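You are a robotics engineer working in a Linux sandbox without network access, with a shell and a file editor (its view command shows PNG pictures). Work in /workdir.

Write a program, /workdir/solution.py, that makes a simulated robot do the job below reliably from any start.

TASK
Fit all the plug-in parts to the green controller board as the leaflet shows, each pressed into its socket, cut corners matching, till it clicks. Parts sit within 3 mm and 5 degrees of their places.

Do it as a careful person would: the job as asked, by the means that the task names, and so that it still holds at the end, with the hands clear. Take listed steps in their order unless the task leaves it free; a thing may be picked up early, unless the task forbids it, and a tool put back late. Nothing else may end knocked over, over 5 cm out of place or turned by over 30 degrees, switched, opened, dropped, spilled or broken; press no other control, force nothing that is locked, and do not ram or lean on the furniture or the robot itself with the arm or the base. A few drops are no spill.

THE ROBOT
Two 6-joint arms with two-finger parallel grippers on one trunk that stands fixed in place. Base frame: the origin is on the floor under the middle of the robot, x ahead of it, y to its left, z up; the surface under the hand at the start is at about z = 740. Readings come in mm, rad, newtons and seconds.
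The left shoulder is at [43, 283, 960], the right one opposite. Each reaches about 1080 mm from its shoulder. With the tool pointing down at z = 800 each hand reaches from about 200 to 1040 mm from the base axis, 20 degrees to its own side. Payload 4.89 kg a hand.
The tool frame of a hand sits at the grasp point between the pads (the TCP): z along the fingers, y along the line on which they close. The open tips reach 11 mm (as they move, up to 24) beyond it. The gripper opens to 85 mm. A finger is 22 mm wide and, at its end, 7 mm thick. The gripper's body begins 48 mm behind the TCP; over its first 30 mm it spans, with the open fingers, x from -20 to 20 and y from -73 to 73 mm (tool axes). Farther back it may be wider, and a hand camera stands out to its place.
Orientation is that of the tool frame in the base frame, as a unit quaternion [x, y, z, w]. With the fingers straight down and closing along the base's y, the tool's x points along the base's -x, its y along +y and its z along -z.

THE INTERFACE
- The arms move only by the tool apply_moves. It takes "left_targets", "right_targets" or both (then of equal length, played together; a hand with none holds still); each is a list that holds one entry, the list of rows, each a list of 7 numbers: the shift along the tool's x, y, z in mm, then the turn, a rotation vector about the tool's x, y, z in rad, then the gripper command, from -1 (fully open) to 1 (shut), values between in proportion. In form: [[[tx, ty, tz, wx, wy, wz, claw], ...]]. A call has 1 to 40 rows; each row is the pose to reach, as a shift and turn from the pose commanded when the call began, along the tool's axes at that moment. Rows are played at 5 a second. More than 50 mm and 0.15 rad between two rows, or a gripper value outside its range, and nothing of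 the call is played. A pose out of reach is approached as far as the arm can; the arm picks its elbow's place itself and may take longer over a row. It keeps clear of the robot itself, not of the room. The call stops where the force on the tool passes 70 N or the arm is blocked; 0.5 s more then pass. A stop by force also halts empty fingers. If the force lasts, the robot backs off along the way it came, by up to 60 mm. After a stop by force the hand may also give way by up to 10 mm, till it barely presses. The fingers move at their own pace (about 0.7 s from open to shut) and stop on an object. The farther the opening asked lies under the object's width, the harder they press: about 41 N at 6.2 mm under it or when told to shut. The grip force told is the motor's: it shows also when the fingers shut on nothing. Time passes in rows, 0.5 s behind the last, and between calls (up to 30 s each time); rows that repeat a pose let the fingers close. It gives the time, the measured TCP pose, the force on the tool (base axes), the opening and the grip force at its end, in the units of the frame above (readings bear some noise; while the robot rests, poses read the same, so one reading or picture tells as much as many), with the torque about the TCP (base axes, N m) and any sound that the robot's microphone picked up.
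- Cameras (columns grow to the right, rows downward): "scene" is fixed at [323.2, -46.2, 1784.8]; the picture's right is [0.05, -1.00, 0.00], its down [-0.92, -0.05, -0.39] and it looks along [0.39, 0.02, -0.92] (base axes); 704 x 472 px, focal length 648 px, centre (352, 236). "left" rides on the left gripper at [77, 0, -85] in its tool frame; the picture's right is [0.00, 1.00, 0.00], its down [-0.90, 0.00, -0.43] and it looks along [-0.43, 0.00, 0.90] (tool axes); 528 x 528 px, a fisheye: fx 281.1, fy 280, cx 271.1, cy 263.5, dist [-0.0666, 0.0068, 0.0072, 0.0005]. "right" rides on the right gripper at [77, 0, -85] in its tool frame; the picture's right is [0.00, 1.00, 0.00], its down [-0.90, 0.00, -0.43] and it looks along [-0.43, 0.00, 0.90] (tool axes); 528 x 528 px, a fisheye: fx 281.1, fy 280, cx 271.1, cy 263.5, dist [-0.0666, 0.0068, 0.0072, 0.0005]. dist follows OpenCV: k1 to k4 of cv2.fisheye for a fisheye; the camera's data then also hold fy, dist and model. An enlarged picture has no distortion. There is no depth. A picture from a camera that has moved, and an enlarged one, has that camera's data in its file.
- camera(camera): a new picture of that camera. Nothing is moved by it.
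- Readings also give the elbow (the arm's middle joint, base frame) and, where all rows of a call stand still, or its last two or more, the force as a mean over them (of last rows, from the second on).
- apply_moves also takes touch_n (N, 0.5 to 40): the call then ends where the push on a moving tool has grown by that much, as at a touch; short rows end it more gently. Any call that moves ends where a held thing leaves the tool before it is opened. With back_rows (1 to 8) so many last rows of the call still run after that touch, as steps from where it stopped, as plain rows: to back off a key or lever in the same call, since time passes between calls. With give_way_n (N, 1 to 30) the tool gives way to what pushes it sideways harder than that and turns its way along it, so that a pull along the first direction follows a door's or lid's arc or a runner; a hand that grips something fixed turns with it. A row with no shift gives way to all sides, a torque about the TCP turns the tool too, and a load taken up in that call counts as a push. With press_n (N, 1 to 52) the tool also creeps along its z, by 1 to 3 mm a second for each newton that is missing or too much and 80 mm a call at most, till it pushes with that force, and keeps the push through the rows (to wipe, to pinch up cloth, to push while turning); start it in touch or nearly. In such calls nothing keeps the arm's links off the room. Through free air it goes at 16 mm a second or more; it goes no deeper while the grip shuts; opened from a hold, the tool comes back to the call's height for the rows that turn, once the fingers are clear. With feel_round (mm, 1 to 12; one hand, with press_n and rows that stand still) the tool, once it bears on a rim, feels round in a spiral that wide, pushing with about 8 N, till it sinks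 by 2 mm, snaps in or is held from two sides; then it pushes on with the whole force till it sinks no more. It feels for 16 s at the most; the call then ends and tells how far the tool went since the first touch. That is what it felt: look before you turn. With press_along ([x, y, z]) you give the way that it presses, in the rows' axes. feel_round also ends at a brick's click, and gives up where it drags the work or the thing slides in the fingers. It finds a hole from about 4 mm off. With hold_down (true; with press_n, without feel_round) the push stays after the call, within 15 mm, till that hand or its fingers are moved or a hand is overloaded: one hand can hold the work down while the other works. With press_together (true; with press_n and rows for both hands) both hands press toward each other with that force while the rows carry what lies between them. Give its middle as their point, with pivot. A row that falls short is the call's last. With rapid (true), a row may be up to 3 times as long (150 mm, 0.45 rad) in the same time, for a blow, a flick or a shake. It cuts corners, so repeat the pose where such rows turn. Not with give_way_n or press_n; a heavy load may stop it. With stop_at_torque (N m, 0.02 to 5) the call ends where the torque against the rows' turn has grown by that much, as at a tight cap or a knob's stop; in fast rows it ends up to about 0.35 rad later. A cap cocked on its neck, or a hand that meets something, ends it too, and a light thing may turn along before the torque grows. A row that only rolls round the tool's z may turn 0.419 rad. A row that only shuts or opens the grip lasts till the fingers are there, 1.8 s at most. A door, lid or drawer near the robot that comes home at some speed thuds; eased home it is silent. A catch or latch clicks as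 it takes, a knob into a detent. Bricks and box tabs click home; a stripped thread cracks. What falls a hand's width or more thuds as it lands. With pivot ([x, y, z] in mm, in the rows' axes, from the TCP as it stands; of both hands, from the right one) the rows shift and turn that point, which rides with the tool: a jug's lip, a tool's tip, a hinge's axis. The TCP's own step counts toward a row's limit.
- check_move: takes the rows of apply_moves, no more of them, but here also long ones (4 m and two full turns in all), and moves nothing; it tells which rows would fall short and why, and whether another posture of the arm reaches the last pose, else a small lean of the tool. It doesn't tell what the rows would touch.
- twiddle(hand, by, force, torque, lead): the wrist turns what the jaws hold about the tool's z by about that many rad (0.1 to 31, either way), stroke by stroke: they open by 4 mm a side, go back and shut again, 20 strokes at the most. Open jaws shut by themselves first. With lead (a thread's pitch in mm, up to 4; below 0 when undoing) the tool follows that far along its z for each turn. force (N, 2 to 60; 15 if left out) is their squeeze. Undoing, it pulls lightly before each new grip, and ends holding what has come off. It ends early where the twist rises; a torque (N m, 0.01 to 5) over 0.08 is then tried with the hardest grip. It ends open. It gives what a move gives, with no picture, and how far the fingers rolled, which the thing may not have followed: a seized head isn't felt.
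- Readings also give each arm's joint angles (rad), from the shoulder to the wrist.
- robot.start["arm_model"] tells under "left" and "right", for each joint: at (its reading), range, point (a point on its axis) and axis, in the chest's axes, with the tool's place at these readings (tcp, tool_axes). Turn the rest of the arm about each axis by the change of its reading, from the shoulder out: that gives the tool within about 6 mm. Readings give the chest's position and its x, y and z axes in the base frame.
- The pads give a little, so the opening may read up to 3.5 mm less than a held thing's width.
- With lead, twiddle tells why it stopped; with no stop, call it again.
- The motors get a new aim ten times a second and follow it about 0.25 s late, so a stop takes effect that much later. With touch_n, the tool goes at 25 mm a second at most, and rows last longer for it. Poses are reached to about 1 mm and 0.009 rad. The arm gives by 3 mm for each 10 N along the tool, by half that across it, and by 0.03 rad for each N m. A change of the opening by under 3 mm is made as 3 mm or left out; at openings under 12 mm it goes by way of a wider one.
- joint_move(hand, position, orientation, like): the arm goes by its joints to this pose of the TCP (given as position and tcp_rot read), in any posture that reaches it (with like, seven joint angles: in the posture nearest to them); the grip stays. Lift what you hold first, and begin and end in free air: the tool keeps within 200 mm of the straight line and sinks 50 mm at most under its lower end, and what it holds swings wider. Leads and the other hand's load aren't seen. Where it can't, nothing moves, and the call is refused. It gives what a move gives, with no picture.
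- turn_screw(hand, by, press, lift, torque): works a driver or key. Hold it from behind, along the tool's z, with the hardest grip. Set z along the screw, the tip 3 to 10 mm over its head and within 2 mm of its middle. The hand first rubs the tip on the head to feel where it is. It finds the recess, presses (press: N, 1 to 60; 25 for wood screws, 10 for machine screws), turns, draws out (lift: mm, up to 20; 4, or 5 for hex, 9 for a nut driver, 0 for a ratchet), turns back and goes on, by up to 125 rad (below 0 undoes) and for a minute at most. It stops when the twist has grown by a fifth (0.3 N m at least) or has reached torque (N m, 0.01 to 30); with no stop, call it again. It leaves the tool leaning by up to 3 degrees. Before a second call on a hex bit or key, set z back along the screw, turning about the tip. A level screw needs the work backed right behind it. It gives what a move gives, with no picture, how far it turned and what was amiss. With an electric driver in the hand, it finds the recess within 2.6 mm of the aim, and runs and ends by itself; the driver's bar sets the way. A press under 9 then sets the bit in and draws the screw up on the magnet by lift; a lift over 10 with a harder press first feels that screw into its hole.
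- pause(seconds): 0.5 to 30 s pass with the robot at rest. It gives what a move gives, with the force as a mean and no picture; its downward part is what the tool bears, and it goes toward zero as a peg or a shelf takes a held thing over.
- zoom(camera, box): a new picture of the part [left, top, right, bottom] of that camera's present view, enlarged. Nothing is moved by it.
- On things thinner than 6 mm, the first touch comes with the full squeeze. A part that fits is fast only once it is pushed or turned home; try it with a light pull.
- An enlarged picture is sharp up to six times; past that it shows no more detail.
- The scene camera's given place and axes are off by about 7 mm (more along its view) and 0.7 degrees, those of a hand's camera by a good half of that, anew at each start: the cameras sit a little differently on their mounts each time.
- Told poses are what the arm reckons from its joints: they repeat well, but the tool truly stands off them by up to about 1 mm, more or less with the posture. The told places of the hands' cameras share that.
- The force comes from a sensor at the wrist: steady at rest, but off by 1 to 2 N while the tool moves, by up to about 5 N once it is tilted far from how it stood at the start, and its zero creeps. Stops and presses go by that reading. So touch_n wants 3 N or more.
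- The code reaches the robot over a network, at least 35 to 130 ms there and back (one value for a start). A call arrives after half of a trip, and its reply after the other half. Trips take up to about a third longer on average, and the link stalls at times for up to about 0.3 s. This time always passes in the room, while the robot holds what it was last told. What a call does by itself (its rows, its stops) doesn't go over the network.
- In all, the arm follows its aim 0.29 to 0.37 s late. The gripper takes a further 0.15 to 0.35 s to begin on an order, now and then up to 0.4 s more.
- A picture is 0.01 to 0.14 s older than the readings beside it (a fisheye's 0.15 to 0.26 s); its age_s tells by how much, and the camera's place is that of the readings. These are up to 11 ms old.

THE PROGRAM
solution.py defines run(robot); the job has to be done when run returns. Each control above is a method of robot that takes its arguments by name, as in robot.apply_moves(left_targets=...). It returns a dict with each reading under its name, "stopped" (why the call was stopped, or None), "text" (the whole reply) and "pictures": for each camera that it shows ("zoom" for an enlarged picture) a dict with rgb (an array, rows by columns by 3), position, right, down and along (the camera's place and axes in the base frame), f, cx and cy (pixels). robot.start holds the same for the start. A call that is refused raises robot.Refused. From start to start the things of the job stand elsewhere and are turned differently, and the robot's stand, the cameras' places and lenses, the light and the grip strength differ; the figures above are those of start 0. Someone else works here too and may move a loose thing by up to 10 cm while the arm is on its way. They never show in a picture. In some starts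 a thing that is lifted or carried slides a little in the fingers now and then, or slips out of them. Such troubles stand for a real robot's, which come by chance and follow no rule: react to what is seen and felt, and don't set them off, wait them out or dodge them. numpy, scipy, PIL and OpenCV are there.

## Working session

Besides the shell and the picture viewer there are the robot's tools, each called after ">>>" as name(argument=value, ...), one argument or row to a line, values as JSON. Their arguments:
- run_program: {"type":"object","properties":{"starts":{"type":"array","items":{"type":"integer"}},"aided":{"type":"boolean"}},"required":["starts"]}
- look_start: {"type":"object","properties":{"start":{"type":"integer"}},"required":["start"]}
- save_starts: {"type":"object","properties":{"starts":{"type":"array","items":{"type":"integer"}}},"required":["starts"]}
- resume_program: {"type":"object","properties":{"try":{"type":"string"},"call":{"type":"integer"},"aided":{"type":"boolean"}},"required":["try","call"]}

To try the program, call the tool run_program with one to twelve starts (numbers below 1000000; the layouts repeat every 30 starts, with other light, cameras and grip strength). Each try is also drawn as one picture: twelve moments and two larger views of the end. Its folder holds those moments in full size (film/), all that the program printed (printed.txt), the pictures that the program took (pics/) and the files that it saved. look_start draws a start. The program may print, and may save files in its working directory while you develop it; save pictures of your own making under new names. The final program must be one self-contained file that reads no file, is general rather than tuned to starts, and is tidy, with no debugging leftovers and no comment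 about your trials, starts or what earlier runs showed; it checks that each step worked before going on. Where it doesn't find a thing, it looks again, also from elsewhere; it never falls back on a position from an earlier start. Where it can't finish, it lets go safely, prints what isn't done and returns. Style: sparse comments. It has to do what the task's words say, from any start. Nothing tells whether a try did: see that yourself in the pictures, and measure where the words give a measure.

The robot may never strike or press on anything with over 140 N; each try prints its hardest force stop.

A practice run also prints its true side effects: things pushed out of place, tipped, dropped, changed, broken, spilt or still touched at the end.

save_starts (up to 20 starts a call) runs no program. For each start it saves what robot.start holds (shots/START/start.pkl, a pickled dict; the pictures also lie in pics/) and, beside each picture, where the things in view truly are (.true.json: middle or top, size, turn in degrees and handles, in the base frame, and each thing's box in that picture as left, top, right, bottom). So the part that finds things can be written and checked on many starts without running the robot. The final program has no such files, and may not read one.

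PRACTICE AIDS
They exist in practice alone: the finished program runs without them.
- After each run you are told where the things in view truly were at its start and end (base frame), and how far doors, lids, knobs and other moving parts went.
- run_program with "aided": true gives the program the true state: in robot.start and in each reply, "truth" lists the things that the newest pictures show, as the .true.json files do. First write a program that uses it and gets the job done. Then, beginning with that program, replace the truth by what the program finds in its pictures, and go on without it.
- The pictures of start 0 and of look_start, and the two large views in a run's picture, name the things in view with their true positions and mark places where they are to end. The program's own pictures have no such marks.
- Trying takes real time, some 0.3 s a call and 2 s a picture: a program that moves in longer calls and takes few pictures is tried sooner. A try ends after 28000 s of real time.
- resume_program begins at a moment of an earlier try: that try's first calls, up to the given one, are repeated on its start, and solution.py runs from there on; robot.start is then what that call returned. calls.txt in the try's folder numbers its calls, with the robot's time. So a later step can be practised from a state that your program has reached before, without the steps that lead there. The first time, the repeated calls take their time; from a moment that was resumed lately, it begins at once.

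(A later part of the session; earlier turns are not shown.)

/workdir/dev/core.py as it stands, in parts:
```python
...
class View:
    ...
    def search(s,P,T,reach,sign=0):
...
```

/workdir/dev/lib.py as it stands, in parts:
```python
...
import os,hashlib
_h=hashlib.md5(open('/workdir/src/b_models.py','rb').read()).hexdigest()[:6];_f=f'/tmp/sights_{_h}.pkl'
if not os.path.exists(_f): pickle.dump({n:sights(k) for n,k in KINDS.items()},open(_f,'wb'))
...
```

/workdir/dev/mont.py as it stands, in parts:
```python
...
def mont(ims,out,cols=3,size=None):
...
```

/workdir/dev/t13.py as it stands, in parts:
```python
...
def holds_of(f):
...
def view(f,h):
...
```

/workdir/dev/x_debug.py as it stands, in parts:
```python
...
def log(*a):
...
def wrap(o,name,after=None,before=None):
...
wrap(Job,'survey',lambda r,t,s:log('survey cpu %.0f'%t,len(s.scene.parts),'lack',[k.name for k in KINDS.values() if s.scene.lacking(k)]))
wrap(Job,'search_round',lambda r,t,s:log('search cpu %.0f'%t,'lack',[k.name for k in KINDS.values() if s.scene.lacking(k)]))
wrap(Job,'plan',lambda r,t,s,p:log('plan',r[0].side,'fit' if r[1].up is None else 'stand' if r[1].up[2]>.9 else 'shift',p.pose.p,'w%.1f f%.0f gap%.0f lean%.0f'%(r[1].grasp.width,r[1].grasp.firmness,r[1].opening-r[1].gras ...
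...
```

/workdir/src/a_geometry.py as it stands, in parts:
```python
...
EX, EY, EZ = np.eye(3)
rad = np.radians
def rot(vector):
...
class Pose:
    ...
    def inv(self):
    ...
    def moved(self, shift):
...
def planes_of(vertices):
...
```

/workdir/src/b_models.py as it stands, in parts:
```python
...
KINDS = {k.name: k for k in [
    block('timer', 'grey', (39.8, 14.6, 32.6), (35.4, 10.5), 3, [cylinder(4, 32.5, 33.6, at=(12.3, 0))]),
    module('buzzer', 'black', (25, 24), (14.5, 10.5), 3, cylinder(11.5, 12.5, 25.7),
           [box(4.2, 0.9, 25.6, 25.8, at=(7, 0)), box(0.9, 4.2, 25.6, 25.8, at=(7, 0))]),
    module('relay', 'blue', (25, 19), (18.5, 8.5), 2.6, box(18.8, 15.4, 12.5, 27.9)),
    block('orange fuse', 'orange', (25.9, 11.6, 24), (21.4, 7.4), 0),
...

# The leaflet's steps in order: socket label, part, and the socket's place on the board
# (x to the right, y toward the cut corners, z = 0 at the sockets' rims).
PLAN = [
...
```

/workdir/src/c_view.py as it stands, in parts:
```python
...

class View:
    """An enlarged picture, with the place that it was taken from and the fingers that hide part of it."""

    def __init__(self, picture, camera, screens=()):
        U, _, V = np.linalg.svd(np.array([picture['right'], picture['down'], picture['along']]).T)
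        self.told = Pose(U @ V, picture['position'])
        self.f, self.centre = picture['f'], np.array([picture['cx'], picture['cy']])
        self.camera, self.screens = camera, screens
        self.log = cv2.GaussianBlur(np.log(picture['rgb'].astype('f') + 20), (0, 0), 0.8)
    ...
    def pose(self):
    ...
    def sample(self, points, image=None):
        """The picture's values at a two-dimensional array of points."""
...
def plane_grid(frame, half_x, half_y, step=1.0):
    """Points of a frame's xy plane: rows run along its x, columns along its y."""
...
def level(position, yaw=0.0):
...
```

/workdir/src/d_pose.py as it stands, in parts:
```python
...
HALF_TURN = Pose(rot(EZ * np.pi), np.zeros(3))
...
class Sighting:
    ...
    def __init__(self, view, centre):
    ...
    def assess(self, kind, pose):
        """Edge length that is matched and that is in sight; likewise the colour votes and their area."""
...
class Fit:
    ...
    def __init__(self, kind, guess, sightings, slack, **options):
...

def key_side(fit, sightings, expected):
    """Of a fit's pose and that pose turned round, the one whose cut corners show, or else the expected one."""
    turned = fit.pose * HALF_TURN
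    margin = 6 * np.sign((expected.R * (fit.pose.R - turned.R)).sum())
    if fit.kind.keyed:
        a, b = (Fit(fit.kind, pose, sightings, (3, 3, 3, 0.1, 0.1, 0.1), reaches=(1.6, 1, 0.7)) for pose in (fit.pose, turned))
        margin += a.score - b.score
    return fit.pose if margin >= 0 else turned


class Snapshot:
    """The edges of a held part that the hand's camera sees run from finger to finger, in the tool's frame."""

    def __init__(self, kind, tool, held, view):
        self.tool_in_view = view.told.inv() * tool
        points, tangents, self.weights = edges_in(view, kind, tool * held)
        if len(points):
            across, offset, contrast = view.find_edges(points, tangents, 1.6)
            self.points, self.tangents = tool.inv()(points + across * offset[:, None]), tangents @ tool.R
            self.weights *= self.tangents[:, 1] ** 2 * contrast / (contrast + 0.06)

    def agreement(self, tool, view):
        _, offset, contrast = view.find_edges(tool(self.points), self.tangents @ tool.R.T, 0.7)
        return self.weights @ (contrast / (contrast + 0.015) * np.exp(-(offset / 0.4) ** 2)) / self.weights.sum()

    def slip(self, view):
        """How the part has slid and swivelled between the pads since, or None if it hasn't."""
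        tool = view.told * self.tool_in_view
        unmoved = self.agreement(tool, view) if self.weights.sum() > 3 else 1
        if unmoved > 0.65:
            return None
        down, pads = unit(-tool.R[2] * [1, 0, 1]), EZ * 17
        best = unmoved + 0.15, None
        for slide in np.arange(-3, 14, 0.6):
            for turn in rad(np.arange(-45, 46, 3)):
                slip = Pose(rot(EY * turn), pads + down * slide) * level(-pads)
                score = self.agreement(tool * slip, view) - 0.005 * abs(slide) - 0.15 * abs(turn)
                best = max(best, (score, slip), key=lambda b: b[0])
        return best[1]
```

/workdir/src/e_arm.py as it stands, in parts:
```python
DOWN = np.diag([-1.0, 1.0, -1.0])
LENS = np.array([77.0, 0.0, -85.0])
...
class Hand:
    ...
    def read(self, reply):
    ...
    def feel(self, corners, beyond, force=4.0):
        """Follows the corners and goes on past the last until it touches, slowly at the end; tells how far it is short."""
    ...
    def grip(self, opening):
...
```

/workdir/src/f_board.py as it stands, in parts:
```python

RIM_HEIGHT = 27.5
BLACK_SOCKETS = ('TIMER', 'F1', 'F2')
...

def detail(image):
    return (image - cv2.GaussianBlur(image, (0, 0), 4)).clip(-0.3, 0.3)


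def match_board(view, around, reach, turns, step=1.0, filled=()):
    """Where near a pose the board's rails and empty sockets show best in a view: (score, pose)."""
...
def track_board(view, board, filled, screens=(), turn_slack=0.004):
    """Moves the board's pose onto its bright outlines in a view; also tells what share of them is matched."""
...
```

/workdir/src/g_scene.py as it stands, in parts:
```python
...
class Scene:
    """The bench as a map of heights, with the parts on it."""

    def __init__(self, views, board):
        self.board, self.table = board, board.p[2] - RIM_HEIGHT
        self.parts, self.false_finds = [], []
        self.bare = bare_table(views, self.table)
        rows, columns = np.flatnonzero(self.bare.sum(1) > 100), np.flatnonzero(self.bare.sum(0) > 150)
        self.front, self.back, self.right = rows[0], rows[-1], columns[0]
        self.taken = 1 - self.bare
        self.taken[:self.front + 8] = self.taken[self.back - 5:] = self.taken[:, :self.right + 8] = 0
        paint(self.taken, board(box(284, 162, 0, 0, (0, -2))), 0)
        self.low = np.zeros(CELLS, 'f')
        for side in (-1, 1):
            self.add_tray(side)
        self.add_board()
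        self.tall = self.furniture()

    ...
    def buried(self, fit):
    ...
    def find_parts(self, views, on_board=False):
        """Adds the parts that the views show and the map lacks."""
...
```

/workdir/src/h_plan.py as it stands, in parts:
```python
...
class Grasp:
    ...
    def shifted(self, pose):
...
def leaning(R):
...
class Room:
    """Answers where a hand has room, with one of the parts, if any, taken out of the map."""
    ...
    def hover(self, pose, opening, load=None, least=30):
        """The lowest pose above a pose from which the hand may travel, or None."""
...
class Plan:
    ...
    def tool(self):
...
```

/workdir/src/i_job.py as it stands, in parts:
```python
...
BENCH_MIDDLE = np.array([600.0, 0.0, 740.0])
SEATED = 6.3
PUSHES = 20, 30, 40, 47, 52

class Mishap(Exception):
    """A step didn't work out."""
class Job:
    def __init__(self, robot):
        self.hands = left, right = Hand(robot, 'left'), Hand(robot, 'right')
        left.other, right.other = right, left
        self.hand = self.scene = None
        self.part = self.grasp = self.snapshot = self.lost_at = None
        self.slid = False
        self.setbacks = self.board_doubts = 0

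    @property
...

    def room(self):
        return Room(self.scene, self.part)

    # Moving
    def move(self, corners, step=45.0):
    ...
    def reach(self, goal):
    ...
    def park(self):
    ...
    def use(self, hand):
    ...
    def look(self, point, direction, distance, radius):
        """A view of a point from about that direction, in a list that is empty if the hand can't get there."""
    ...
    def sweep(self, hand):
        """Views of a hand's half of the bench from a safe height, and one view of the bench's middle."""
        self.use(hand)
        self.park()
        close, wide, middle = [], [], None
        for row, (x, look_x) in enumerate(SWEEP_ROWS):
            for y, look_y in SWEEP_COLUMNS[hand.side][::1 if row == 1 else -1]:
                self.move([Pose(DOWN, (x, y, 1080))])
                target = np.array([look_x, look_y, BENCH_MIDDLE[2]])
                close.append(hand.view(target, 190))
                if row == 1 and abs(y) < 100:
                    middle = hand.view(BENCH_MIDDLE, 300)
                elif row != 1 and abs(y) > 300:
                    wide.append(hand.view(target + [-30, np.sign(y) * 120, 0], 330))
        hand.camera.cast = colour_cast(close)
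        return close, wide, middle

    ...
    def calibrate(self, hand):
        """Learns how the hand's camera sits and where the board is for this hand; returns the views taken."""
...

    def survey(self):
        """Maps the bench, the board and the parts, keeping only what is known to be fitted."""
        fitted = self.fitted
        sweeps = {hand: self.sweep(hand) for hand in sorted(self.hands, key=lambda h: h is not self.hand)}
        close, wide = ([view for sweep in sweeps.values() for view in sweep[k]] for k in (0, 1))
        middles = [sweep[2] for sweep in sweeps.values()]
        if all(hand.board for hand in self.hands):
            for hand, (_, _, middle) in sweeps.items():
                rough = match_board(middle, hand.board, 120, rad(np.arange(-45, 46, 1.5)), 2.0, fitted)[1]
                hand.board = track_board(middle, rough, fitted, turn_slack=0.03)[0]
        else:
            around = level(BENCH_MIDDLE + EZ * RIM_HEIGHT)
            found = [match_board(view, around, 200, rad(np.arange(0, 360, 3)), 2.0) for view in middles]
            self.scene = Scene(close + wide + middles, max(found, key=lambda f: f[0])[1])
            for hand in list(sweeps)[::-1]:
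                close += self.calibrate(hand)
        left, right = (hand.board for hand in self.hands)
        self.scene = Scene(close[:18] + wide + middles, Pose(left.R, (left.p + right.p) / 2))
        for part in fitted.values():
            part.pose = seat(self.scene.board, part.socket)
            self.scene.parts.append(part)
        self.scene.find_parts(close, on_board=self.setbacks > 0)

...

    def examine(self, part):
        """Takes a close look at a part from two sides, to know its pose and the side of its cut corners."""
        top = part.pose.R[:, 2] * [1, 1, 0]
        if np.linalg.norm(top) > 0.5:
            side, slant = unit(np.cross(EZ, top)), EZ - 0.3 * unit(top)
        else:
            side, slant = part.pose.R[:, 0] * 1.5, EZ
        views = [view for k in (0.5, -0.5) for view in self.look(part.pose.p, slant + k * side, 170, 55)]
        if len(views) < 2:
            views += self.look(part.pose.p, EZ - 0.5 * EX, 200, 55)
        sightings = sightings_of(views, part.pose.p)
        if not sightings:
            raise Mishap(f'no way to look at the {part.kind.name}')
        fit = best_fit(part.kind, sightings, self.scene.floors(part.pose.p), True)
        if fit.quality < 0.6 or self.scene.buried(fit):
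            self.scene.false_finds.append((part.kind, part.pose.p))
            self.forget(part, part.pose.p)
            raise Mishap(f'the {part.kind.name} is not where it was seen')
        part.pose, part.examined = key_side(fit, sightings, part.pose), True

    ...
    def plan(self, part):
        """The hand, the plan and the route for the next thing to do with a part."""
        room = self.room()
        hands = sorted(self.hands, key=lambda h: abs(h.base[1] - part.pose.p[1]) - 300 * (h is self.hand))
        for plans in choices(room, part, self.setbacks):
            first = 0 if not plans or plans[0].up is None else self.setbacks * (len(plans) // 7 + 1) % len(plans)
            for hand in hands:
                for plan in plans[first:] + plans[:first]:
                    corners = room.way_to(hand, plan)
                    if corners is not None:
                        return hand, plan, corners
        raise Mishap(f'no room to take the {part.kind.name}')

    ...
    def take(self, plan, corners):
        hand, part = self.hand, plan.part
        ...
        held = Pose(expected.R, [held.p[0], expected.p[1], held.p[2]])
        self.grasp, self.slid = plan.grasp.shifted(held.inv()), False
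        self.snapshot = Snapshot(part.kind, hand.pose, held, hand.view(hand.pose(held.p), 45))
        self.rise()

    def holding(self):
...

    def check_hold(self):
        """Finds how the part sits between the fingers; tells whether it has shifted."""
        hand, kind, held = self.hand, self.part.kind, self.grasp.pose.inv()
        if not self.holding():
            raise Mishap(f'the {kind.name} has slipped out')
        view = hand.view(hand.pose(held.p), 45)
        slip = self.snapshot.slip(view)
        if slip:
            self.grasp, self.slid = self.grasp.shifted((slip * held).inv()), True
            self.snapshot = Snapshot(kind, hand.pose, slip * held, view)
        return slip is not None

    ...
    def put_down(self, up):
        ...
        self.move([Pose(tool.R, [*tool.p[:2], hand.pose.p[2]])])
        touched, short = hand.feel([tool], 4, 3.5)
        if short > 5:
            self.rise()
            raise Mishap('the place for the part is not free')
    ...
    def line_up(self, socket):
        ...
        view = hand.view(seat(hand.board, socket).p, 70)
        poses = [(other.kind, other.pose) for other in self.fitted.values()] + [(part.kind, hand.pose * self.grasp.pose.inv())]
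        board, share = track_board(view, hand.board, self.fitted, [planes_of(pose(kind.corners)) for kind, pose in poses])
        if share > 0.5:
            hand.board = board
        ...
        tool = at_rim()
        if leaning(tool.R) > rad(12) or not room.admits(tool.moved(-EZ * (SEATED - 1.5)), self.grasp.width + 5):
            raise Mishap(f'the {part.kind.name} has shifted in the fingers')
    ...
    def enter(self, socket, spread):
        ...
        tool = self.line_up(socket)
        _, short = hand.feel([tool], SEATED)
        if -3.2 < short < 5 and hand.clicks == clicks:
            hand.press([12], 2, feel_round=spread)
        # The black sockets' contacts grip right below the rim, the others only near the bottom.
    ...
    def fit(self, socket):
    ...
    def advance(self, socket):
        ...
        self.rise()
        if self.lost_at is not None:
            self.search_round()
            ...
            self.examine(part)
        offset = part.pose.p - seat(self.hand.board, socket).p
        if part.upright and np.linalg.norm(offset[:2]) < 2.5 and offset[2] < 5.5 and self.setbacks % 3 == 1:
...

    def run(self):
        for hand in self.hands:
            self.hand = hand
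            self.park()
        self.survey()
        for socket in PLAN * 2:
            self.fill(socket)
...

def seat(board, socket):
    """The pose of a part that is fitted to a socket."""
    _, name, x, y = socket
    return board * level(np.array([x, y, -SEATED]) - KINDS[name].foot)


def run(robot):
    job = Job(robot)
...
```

View /workdir/pics/m.png

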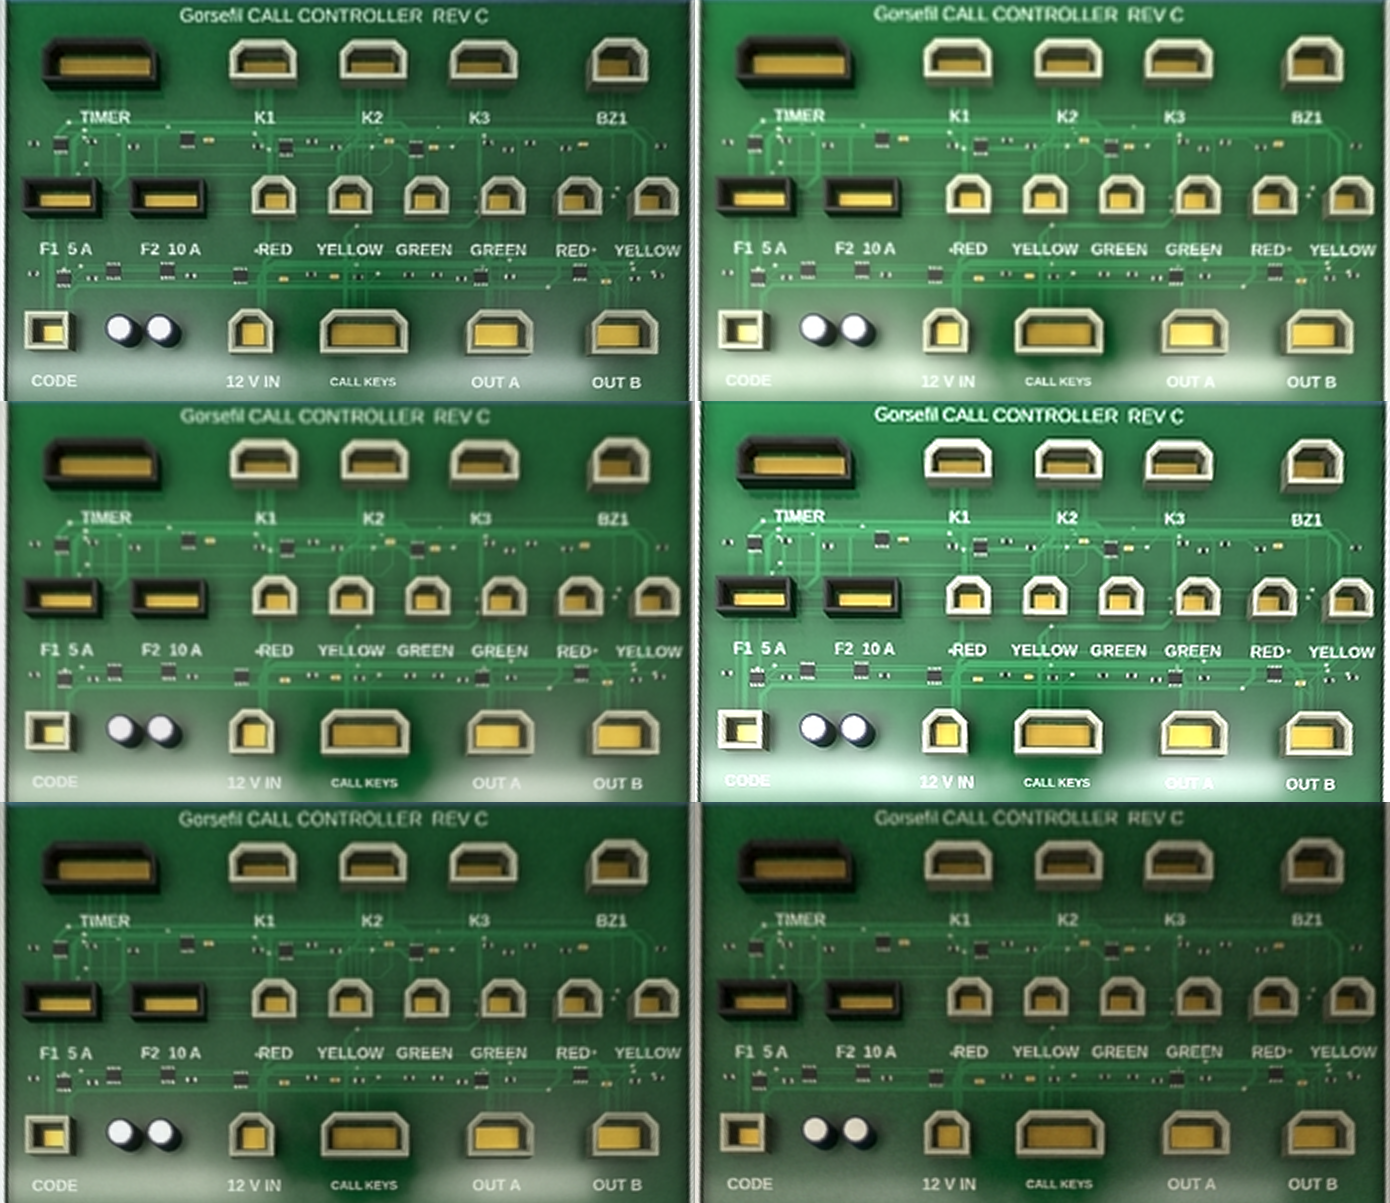

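```bash
cd /workdir/dev && ls ../runs/030_start5/film | head -20; ls ../runs/030_start5/pics | head -5; cat > t14.py <<'E'
from t13 import *
ims=[]
for kind in 'red fuse','orange fuse','coding block':
  for f in '030_start5','030_start6','030_start7','030_start8':
    h=[h for h in holds_of(f) if h['kind']==kind][-1];h['pic']=h['ref'];v,T=view(f,h);k=KINDS[kind]
    P=v.told*Pose(rot(rad([-20,-20,88.4])),LENS).inv()*Pose(*h['held'])
    g=plane_grid(P*level(EZ*k.size[2]/2),16,10,0.1)
    im=np.clip(np.exp(v.sample(g))-20,0,255).astype('uint8')[:,:,::-1].transpose(1,0,2)[::-1]
    ims.append(np.ascontiguousarray(im))
mont(ims,'../pics/m.png',4)
E
python3 t14.py; ls ../pics | head -50
```

```text
00_0s.png
01_47s.png
02_102s.png
03_214s.png
04_340s.png
05_524s.png
06_728s.png
07_950s.png
08_1170s.png
09_1442s.png
10_1778s.png
11_2117s.png
000_left.json
000_left.png
000_right.json
000_right.png
000_scene.json
a.png
h_start0.png
h_start1.png
h_start2.png
h_start3.png
h_start4.png
h_start5.png
h_start7.png
h_start8.png
h_start9.png
m.png
m1.png
m2.png
m3.png
r_left.png
r_right.png
```

View /workdir/pics/m.png

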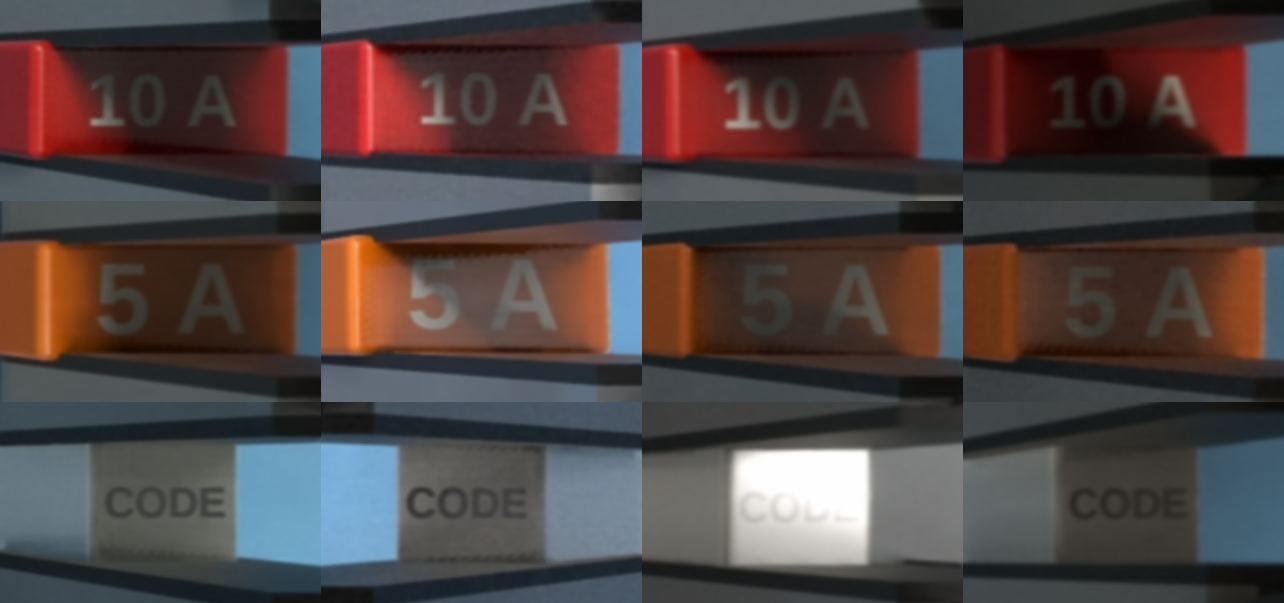

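```bash
cd /workdir && python3 - <<'E'
def sub(f,*pairs):
    s=open(f).read()
    for a,b in zip(pairs[::2],pairs[1::2]):
        assert s.count(a)==1,(f,a,s.count(a))
        s=s.replace(a,b)
    open(f,'w').write(s)
sub('src/b_models.py','''
# The leaflet's steps''','''
# On top of the parts without cut corners: the text, its width and height, and whether it is light (1) or dark (-1).
LETTERING = {'red fuse': ('10 A', 14.6, 5.4, 1), 'orange fuse': ('5 A', 14.6, 7.0, 1), 'coding block': ('CODE', 12.0, 3.4, -1)}

# The leaflet's steps''')
sub('src/d_pose.py','''class Snapshot:''','''def legibility(kind, pose, view):
    """How well a view shows the lettering on top of a part, were it at that pose."""
    text, width, height, sign = LETTERING[kind.name]
    letters = cv2.putText(np.zeros((60, 200), np.uint8), text, (5, 50), cv2.FONT_HERSHEY_SIMPLEX, 1.5, 255, 5)
    x, y, w, h = cv2.boundingRect(letters)
    pattern = cv2.resize(letters[y:y + h, x:x + w].astype('f'), (round(5 * width), round(5 * height)), interpolation=cv2.INTER_AREA)
    top = view.sample(plane_grid(pose * level(-kind.foot), width / 2 + 3, height / 2 + 1.5, 0.2))[..., 2].T[::-1]
    return cv2.matchTemplate(detail(sign * top), detail(cv2.GaussianBlur(pattern / 800, (0, 0), 1)), cv2.TM_CCOEFF_NORMED).max()


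class Snapshot:''')
E
cd dev && cat > t14.py <<'E'
from t13 import *
for kind in 'red fuse','orange fuse','coding block':
  out=[]
  for f in sorted(glob.glob('../runs/025_*')+glob.glob('../runs/030_*')):
    f=f[8:];H=[h for h in holds_of(f) if h['kind']==kind]
    if not H: continue
    h=H[-1];h['pic']=h.get('ref',h['pic']);v,T=view(f,h);k=KINDS[kind]
    P=v.told*Pose(rot(rad([-20,-20,88.4])),LENS).inv()*Pose(*h['held'])
    out.append('%.2f/%.2f'%(legibility(k,P,v),legibility(k,P*HALF_TURN,v)))
  print(kind,*out)
E
python3 t14.py
```

```text
red fuse 0.68/0.36 0.67/0.43 0.63/0.35 0.64/0.33 0.61/0.35 0.64/0.38 0.59/0.31 0.62/0.33
orange fuse 0.62/0.28 0.68/0.29 0.63/0.26 0.63/0.28 0.63/0.26 0.60/0.25 0.60/0.26 0.62/0.27
coding block 0.19/0.15 0.78/0.58 0.75/0.51 0.82/0.59 0.78/0.64 0.77/0.41 0.59/0.35 0.75/0.57
```

```bash
cd /workdir && for s in 5 6 7; do grep -B6 -A7 "enter False" runs/030_start$s/log.txt | grep -v "hold same" | cut -c8-130 | sed 's/ #[0-9]* p[0-9]*//'; echo; done | head -60; grep -B4 -A4 "not where" runs/030_start6/log.txt | cut -c1-150
```

```text
#655 p188   snap w57 true [-0.6  0.1 -0. ] tilt 0/0
#656 p188   took w15.2
#660 p190   track [ 0.  -0.4  0. ] -0.06 deg share 1.00
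#662 p190   feel True 2.3 [-0.4  0.2  0. ]
#663 p190   press 12 [-1.7  0.6  0.3] [0.8 0.  1.4]
#663 p190   enter False [-1.7  0.9  2.6]
#666 p191   hold MOVED g0.49 -> g0.79 [0.4 0.  8.4] 3 true [0.5 0.1 3.6] tilt 0/0 w14.8
#666 p191   snap w58 true [ 0.2  0.1 -4.8] tilt 0/3
#667 p192   track [-0.1  0.1  0. ] -0.02 deg share 1.00
#669 p192   feel False -6.3 [0.  0.  0.4]
#678 p192   press 20 [ 0.2  1.  -6.3] [2.1 1.4 1.7]
#678 p192   enter True [  0.5   1.5 -12.5]
#683 p192   feel True -4.5 [ 0.  -0.3  1.3]

#892 p249   snap w57 true [ 0.8 -0.3  0.3] tilt 0/1
#893 p249   took w14.8
#897 p251   track [ 0.1 -0.3  0. ] 0.01 deg share 1.00
#899 p251   feel True -0.0 [-0.3 -0.3  1.2]
#900 p251   press 12 [-0.9 -2.1 -1.3] [0.2 0.4 0.4]
#900 p251   enter False [-0.8 -2.2 -1.3]
#904 p253   track [-0.   0.2  0. ] 0.00 deg share 1.00
#906 p253   feel True 0.2 [-0.3 -0.9  0.6]
#907 p253   press 12 [-1.2 -0.9 -4.9] [0.1 0.3 2.9]
#909 p253    ! snap None {'press_n': 30}
#911 p253   press 20 [ 0.2 -0.2 -1.8] [ 1.4 -2.1  4.9]
#911 p253   enter True [-1.3 -1.4 -6.5]

#1007 p283   snap w65 
#1008 p283   took w15.1
#1011 p285   track [ 0.7 -0.5  0. ] -0.00 deg share 0.97
#1013 p285   feel True 0.2 [-1.1 -0.7  1.3]
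#1014 p285   press 12 [-2.2 -0.6 -1.4] [ 0.1 -1.1  1.6]
#1014 p285   enter False [-2.  -0.9 -1.2]
#1018 p287   track [ 0.3 -0.2  0. ] -0.01 deg share 1.00
#1020 p287   feel True -0.4 [-0.3 -0.8  1.1]
#1021 p287    ! snap stopped in row 2 (left hand): it sank and bears again, or is held from two sides; the commanded pose i
#1021 p287   press 12 [-1.1 -0.6 -5.8] [-0.5 -0.3  2.6]
#1021 p287   enter True [-1.3 -1.  -6.2]
#1024 p288   seated True e0.53 c0.65 [ 0.1  0.1 -0.2] 

#128 p60   snap w85 true [-0.2 -0.5 -0.4] tilt 1/1
#129 p60   took w22.8
#133 p62   track [ 0.  -0.2  0. ] -0.07 deg share 1.00
#135 p62   feel True -0.8 [ 0.3 -0.4  1.1]
#136 p62   press 12 [ 0.4  2.9 -0.6] [ 0.2 -0.9  1.6]
#136 p62   enter False [ 0.3  3.  -1.4]
#140 p64   track [0.1 0.1 0. ] -0.05 deg share 1.00
#142 p64   feel True -0.6 [ 0.2 -0.8  0.9]
#143 p64   press 12 [ 1.5  2.2 -4.8] [-0.2 -0.7  2.8]
#145 p64    ! snap None {'press_n': 30}
#148 p64   press 20 [ 0.  -0.2 -1.8] [ 0.2 -3.1  4.4]
#148 p64   enter True [ 1.1  1.4 -7.2]

 850.0 #435 p126   hold same g0.91 true [ 0.7 -0.6 -0.5] tilt 90/90 w25.9
 853.7 #437 p127   hold same g0.90 true [ 1.1  0.1 -0.4] tilt 0/0 w25.9
 857.2 #439 p127    ! None stopped in row 8 (left hand): the held thing left the tool; the commanded pose is now the measured one {'touch_n': 3.5}
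 857.2 #439 p127   feel True 5.0 [-2.1  1.8  3.5]
 868.4 #445 p129 RECOVER the orange fuse is not where it was seen fit e0.17 c-0.68 best e0.17 c-0.68
 874.5 #451 p132 search cpu 1 lack []
 881.6 #455 p134 examine orange fuse [406.3  47.6 746. ] up [ 0.  1. -0.] e0.77 c0.40 2 moved [-0.1  0.5 -0.1]  err [0.3 0.6 0. ] tilt 90/90
 881.6 #455 p134 plan left stand [406.3  47.6 746. ] w25.9 f21 gap10 lean45 dn cpu 0.2
 886.4 #458 p135   last e0.68 c0.45 [ 0.2 -0.6 -0.1] err [ 0.5  0.  -0.1] tilt 90/90
```

```bash
cd /workdir && cat > dev/qual.py <<'E'
import sys,re,numpy as np
R={}
for d in sys.argv[1:]:
    for l in open(d+'/log.txt'):
        m=re.search(r'examine (.*?) \[.* e(\S+) c(\S+) (\d)',l)
        if m: R.setdefault(m.group(1),[]).append((float(m.group(2)),float(m.group(3))))
for k,v in R.items():
    v=np.array(v);print('%-16s'%k,len(v),'edge',np.sort(v[:,0])[:3],np.median(v[:,0]).round(2),'col',np.sort(v[:,1])[:3],np.median(v[:,1]).round(2))
E
python3 dev/qual.py runs/025_* runs/030_*; grep -h " last " runs/030_*/log.txt | awk '{print $5}' | sort | head -5 | tr '\n' ' '; grep -h " seated " runs/030_*/log.txt | awk '{print $6}' | sort | head -8 | tr '\n' ' '; grep -h " track " runs/030_*/log.txt | awk '{print $NF}' | sort | head -5 | tr '\n' ' '
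```

```text
buzzer           8 edge [0.67 0.7  0.73] 0.74 col [0.15 0.18 0.19] 0.24
timer            11 edge [0.64 0.66 0.68] 0.7 col [0.31 0.31 0.34] 0.63
relay            32 edge [0.65 0.68 0.71] 0.78 col [0.41 0.51 0.57] 0.67
red fuse         20 edge [0.61 0.63 0.63] 0.66 col [0.57 0.63 0.66] 0.7
orange fuse      13 edge [0.68 0.69 0.73] 0.74 col [0.4  0.41 0.44] 0.53
green lamp       22 edge [0.6  0.66 0.67] 0.72 col [0.42 0.47 0.48] 0.62
yellow lamp      17 edge [0.69 0.72 0.73] 0.77 col [0.54 0.58 0.59] 0.63
red lamp         25 edge [0.63 0.63 0.66] 0.74 col [0.4  0.4  0.41] 0.6
grey terminal    8 edge [0.7  0.7  0.71] 0.73 col [0.55 0.61 0.62] 0.64
orange terminal  11 edge [0.66 0.66 0.73] 0.81 col [0.5  0.51 0.52] 0.55
coding block     9 edge [0.7  0.76 0.77] 0.78 col [0.49 0.61 0.68] 0.72
green terminal   19 edge [0.57 0.57 0.58] 0.74 col [0.61 0.66 0.67] 0.73
e0.51 e0.52 e0.52 e0.53 e0.53 e0.49 e0.49 e0.52 e0.52 e0.52 e0.53 e0.53 e0.53 0.23 0.29 0.71 0.72 0.73 
```

```bash
cd /workdir && grep -E " track |calib" runs/030_start7/log.txt | head -9 | cut -c1-120; grep -h " track " runs/030_start[568]/log.txt | sed 's/.*\[//; s/\]//' | awk '{x=sqrt($1*$1+$2*$2); if(x>m)m=x; s+=x*x; n++}END{print n,sqrt(s/n),m}'
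```

```text
  74.8 #59 p28 calib 4 [611.3  10.3 767.5] True [ 1.3  3.2 -2.6] [ 0.3 -0.2 -0. ]
 105.9 #72 p32 calib 4 [612.6  10.7 767.8] True [-1.2  1.2  6. ] [0.2 0.1 0.2]
 178.0 #117 p56   track [-1.   0.8  0. ] 0.30 deg share 0.23
 178.0 #117 p56   track [-0.2 -0.2  0. ] 0.12 deg share 0.29
 234.6 #133 p62   track [ 0.  -0.2  0. ] -0.07 deg share 1.00
 248.8 #140 p64   track [0.1 0.1 0. ] -0.05 deg share 1.00
 399.4 #223 p87   track [ 1.5 -1.3  0. ] 0.01 deg share 0.99
 490.9 #275 p98   track [-0.9  0.8  0. ] -0.11 deg share 1.00
 601.2 #334 p113   track [ 0.5 -0.3  0. ] -0.07 deg share 0.79
57 0.478118 1.2083
```

```bash
cd /workdir && python3 - <<'E'
def sub(f,*pairs):
    s=open(f).read()
    for a,b in zip(pairs[::2],pairs[1::2]):
        assert s.count(a)==1,(f,a,s.count(a))
        s=s.replace(a,b)
    open(f,'w').write(s)
D='''def detail(image):
    return (image - cv2.GaussianBlur(image, (0, 0), 4)).clip(-0.3, 0.3)


'''
SEAT='''def seat(board, socket):
    """The pose of a part that is fitted to a socket."""
    _, name, x, y = socket
    return board * level(np.array([x, y, -SEATED]) - KINDS[name].foot)


'''
sub('src/f_board.py',D,SEAT,'RIM_HEIGHT = 27.5','RIM_HEIGHT, SEATED = 27.5, 6.3')
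sub('src/c_view.py','class View:',D+'class View:')
sub('src/d_pose.py','''def legibility(kind, pose, view):
    """How well a view shows the lettering on top of a part, were it at that pose."""
''','''def reads_backward(kind, pose, view):
    """Whether the lettering on top of a part shows that it is turned round from a pose."""
''','''    top = view.sample(plane_grid(pose * level(-kind.foot), width / 2 + 3, height / 2 + 1.5, 0.2))[..., 2].T[::-1]
    return cv2.matchTemplate(detail(sign * top), detail(cv2.GaussianBlur(pattern / 800, (0, 0), 1)), cv2.TM_CCOEFF_NORMED).max()
''','''    pattern = detail(cv2.GaussianBlur(pattern / 800, (0, 0), 1))
    top = sign * view.sample(plane_grid(pose * level(-kind.foot), width / 2 + 3, height / 2 + 1.5, 0.2))[..., 2].T
    forward, backward = (cv2.matchTemplate(detail(t), pattern, cv2.TM_CCOEFF_NORMED).max() for t in (top[::-1], top[:, ::-1]))
    return backward > forward + 0.08
''','''def key_side(''','''def best_colour(fit, sightings):
    """Of the kinds that differ from a fit's kind in colour alone, the one that the sightings suit best."""
    alike = [kind for kind in KINDS.values() if np.allclose(kind.size, fit.kind.size)]
    return max(alike, key=lambda kind: sum(s.assess(kind, fit.pose)[2] for s in sightings))


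def key_side(''')
sub('src/g_scene.py','''    def __init__(self, views, board):
        self.board, self.table = board, board.p[2] - RIM_HEIGHT
        self.parts, self.false_finds = [], []
''','''    def __init__(self, views, board, fitted):
        self.board, self.table = board, board.p[2] - RIM_HEIGHT
        self.parts, self.false_finds = list(fitted), []
        for part in self.parts:
            part.pose = seat(board, part.socket)
''')
s=open('src/i_job.py').read()
a=s.index('    def survey(self)');b=s.index('    def examine(self')
s=s[:a]+'''    def relocate(self, hand):
        """Learns anew where the board is for a hand whose camera is known; returns the views taken."""
        self.use(hand)
        board = self.scene.board.moved(EZ * (hand.board.p[2] - self.scene.board.p[2]))
        views = self.look(board.p, EZ - 0.2 * EX, 280, 150)
        for view in views:
            board = match_board(view, board, 10, rad([-2, -1, 0, 1, 2]), 1.0, self.fitted)[1]
            hand.board = track_board(view, board, self.fitted, self.screens(), 0.03)[0]
        return views

    def survey(self):
        """Maps the bench, the board and the parts, keeping only what is known to be fitted."""
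        fitted, known = self.fitted, all(hand.board for hand in self.hands)
        sweeps = {hand: self.sweep(hand) for hand in sorted(self.hands, key=lambda h: h is not self.hand)}
        self.surveys += 1
        close, wide = ([view for sweep in sweeps.values() for view in sweep[k]] for k in (0, 1))
        middles = [sweep[2] for sweep in sweeps.values()]
        around = self.scene.board if known else level(BENCH_MIDDLE + EZ * RIM_HEIGHT)
        turns = rad(np.arange(-45, 46, 1.5) if known else np.arange(0, 360, 3))
        found = [match_board(view, around, 200, turns, 2.0, fitted) for view in middles]
        overview = close + wide + middles
        self.scene = Scene(overview, max(found, key=lambda f: f[0])[1], fitted.values())
        for hand in list(sweeps)[::-1]:
            close += self.relocate(hand) if known else self.calibrate(hand)
        left, right = (hand.board for hand in self.hands)
        self.scene = Scene(overview, Pose(left.R, (left.p + right.p) / 2), fitted.values())
        self.scene.find_parts(close, on_board=self.setbacks > 0)

    def forget(self, part, place):
        self.scene.parts.remove(part)
        self.part, self.grasp, self.lost_at = None, None, place

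    def search_round(self, place):
        place = np.r_[place[:2], self.scene.table + 10]
        self.use(self.hands_for(place)[0])
        views = [view for side in ((-0.25, 0.3, 1), (0.1, 0, 1), (-0.25, -0.3, 1)) for view in self.look(place, np.array(side), 300, 170)]
        self.scene.find_parts(views, on_board=True)

    def search(self, kind):
        """Looks again for a kind of part, in turn close over the trays and the board and over the whole bench."""
        if self.setbacks % 2:
            self.survey()
        for x in -250, 250, 0:
            if not self.loose(kind):
                self.search_round(self.scene.board(EX * x))
        if not self.loose(kind):
            raise Mishap(f'no {kind.name} in sight')

'''+s[b:]
open('src/i_job.py','w').write(s)
sub('src/i_job.py',SEAT,'','SEATED = 6.3\n','',
'''        self.slid = False
        self.setbacks = self.board_doubts = 0
''','''        self.slid = 0.0
        self.setbacks = self.surveys = self.board_doubts = 0
''',
'''    def room(self):
        return Room(self.scene, self.part)
''','''    def loose(self, kind):
        """The parts of a kind that are still to be fitted, the handiest first."""
        parts = [part for part in self.scene.parts if part.kind is kind and not part.socket]
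        return sorted(parts, key=lambda part: np.linalg.norm(part.pose.p - self.scene.board.p + EX * 150) - 300 * part.upright)

    def hands_for(self, place, loyalty=200):
        return sorted(self.hands, key=lambda h: abs(h.base[1] - place[1]) - loyalty * (h is self.hand))

    def screens(self):
        """What hides bits of the board: the fitted parts and a held one."""
        solids = [part.pose(part.kind.corners) for part in self.fitted.values()]
        return [planes_of(solid) for solid in solids + ([self.hand.pose(self.load)] if self.grasp else [])]

    def room(self):
        return Room(self.scene, self.part)
''',
'''                self.move([Pose(DOWN, (x, y, 1080))])
''','''                self.move([Pose(DOWN, (x - 30 * aside, y * (1 - 0.08 * aside), 1080))])
''',
'''        close, wide, middle = [], [], None
''','''        close, wide, middle, aside = [], [], None, self.surveys % 3
''',
'''        if fit.quality < 0.6 or self.scene.buried(fit):
''','''        if fit.quality < 0.6 or self.scene.buried(fit) or best_colour(fit, sightings) is not part.kind:
''',
'''        hands = sorted(self.hands, key=lambda h: abs(h.base[1] - part.pose.p[1]) - 300 * (h is self.hand))
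''','',
'''            for hand in hands:
                for plan in plans[first:]''','''            for hand in self.hands_for(part.pose.p, 300):
                for plan in plans[first:]''',
'''        self.grasp, self.slid = plan.grasp.shifted(held.inv()), False
        self.snapshot = Snapshot(part.kind, hand.pose, held, hand.view(hand.pose(held.p), 45))
''','''        self.grasp, self.slid = plan.grasp.shifted(held.inv()), 0.0
        view = hand.view(hand.pose(held.p), 45)
        self.snapshot = Snapshot(part.kind, hand.pose, held, view)
        if plan.up is None and part.kind.name in LETTERING and reads_backward(part.kind, hand.pose * held, view):
            self.grasp = self.grasp.shifted(HALF_TURN * self.grasp.pose)
''',
'''            self.grasp, self.slid = self.grasp.shifted((slip * held).inv()), True
''','''            self.slid += np.linalg.norm(slip(self.load) - self.load, axis=1).max()
            self.grasp = self.grasp.shifted((slip * held).inv())
''',
'''        touched, short = hand.feel([tool], 4, 3.5)
        if short > 5:
''','''        touched, short = hand.feel([tool], 4 + min(self.slid, 10), 3.5)
        self.confirm_held()
        if short > (12 if self.slid else 7):
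''',
'''    def check_hold(self):
        """Finds how the part sits between the fingers; tells whether it has shifted."""
        hand, kind, held = self.hand, self.part.kind, self.grasp.pose.inv()
        if not self.holding():
            raise Mishap(f'the {kind.name} has slipped out')
''','''    def confirm_held(self):
        if 'left the tool' in str(self.hand.reply['stopped']) or not self.holding():
            raise Mishap(f'the {self.part.kind.name} has slipped out')

    def check_hold(self):
        """Finds how the part sits between the fingers; tells whether it has shifted."""
        hand, kind, held = self.hand, self.part.kind, self.grasp.pose.inv()
        self.confirm_held()
''',
'''        poses = [(other.kind, other.pose) for other in self.fitted.values()] + [(part.kind, hand.pose * self.grasp.pose.inv())]
        board, share = track_board(view, hand.board, self.fitted, [planes_of(pose(kind.corners)) for kind, pose in poses])
''','''        board, share = track_board(view, hand.board, self.fitted, self.screens())
''',
'''        if leaning(tool.R) > rad(12) or not''','''        if self.slid > 4.5 or not''',
'''        _, short = hand.feel([tool], SEATED)
''','''        _, short = hand.feel([tool], SEATED)
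        self.confirm_held()
''')
s=open('src/i_job.py').read()
a=s.index('        if self.lost_at is not None:');b=s.index('        offset = part.pose.p - seat')
s=s[:a]+'''        if self.board_doubts == 1:
            self.board_doubts = 2
            self.survey()
        if self.lost_at is not None:
            place, self.lost_at = self.lost_at, None
            self.search_round(place)
        if not self.loose(kind):
            self.search(kind)
        loose = self.loose(kind)
        part = self.part = loose[self.setbacks // 5 % len(loose)]
        if not part.examined:
            self.use(self.hands_for(part.pose.p)[self.setbacks % 4 == 3])
            self.examine(part)
'''+s[b:]
open('src/i_job.py','w').write(s)
sub('src/i_job.py','''    def run(self):
        for hand in self.hands:
            self.hand = hand
            self.park()
        self.survey()
''','''    def begin(self):
        for _ in range(3):
            try:
                for self.hand in self.hands:
                    self.park()
                return self.survey()
            except Mishap as mishap:
                print('while surveying:', mishap)
        raise Mishap("the bench can't be mapped")

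    def run(self):
        self.begin()
''')
sub('dev/x_debug.py',"lambda r,t,s:log('search cpu","lambda r,t,s,p:log('search cpu")
E
cat >> dev/x_debug.py <<'E'
wrap(globals(),'reads_backward',lambda r,t,*a:r and log('  BACKWARD'))
E
cat > dev/x_drop.py <<'E'

# ---- development: lets a part go over the board, once for some sockets
DROPS={'K2':(-20,10),'F1':(10,-25),'YELLOW 1':(15,-10),'RED 2':(-20,20),'12 V IN':(30,-10),'OUT A':(40,20)}
def drop(s,socket):
    if socket[0] in DROPS:
        d=DROPS.pop(socket[0]);h=s.hand
        s.reach(s.room().hover((seat(h.board,socket).moved(EZ*SEATED)*s.grasp.pose).moved([*d,0]),s.grasp.width,s.load))
        log('DROP');h.grip(s.grasp.width+15);h.grip(0);s.confirm_held()
wrap(Job,'line_up',None,drop)
E
python3 dev/build.py dev/x_debug.py dev/x_drop.py && python3 -c "import solution"
```

```text
(no output)
```

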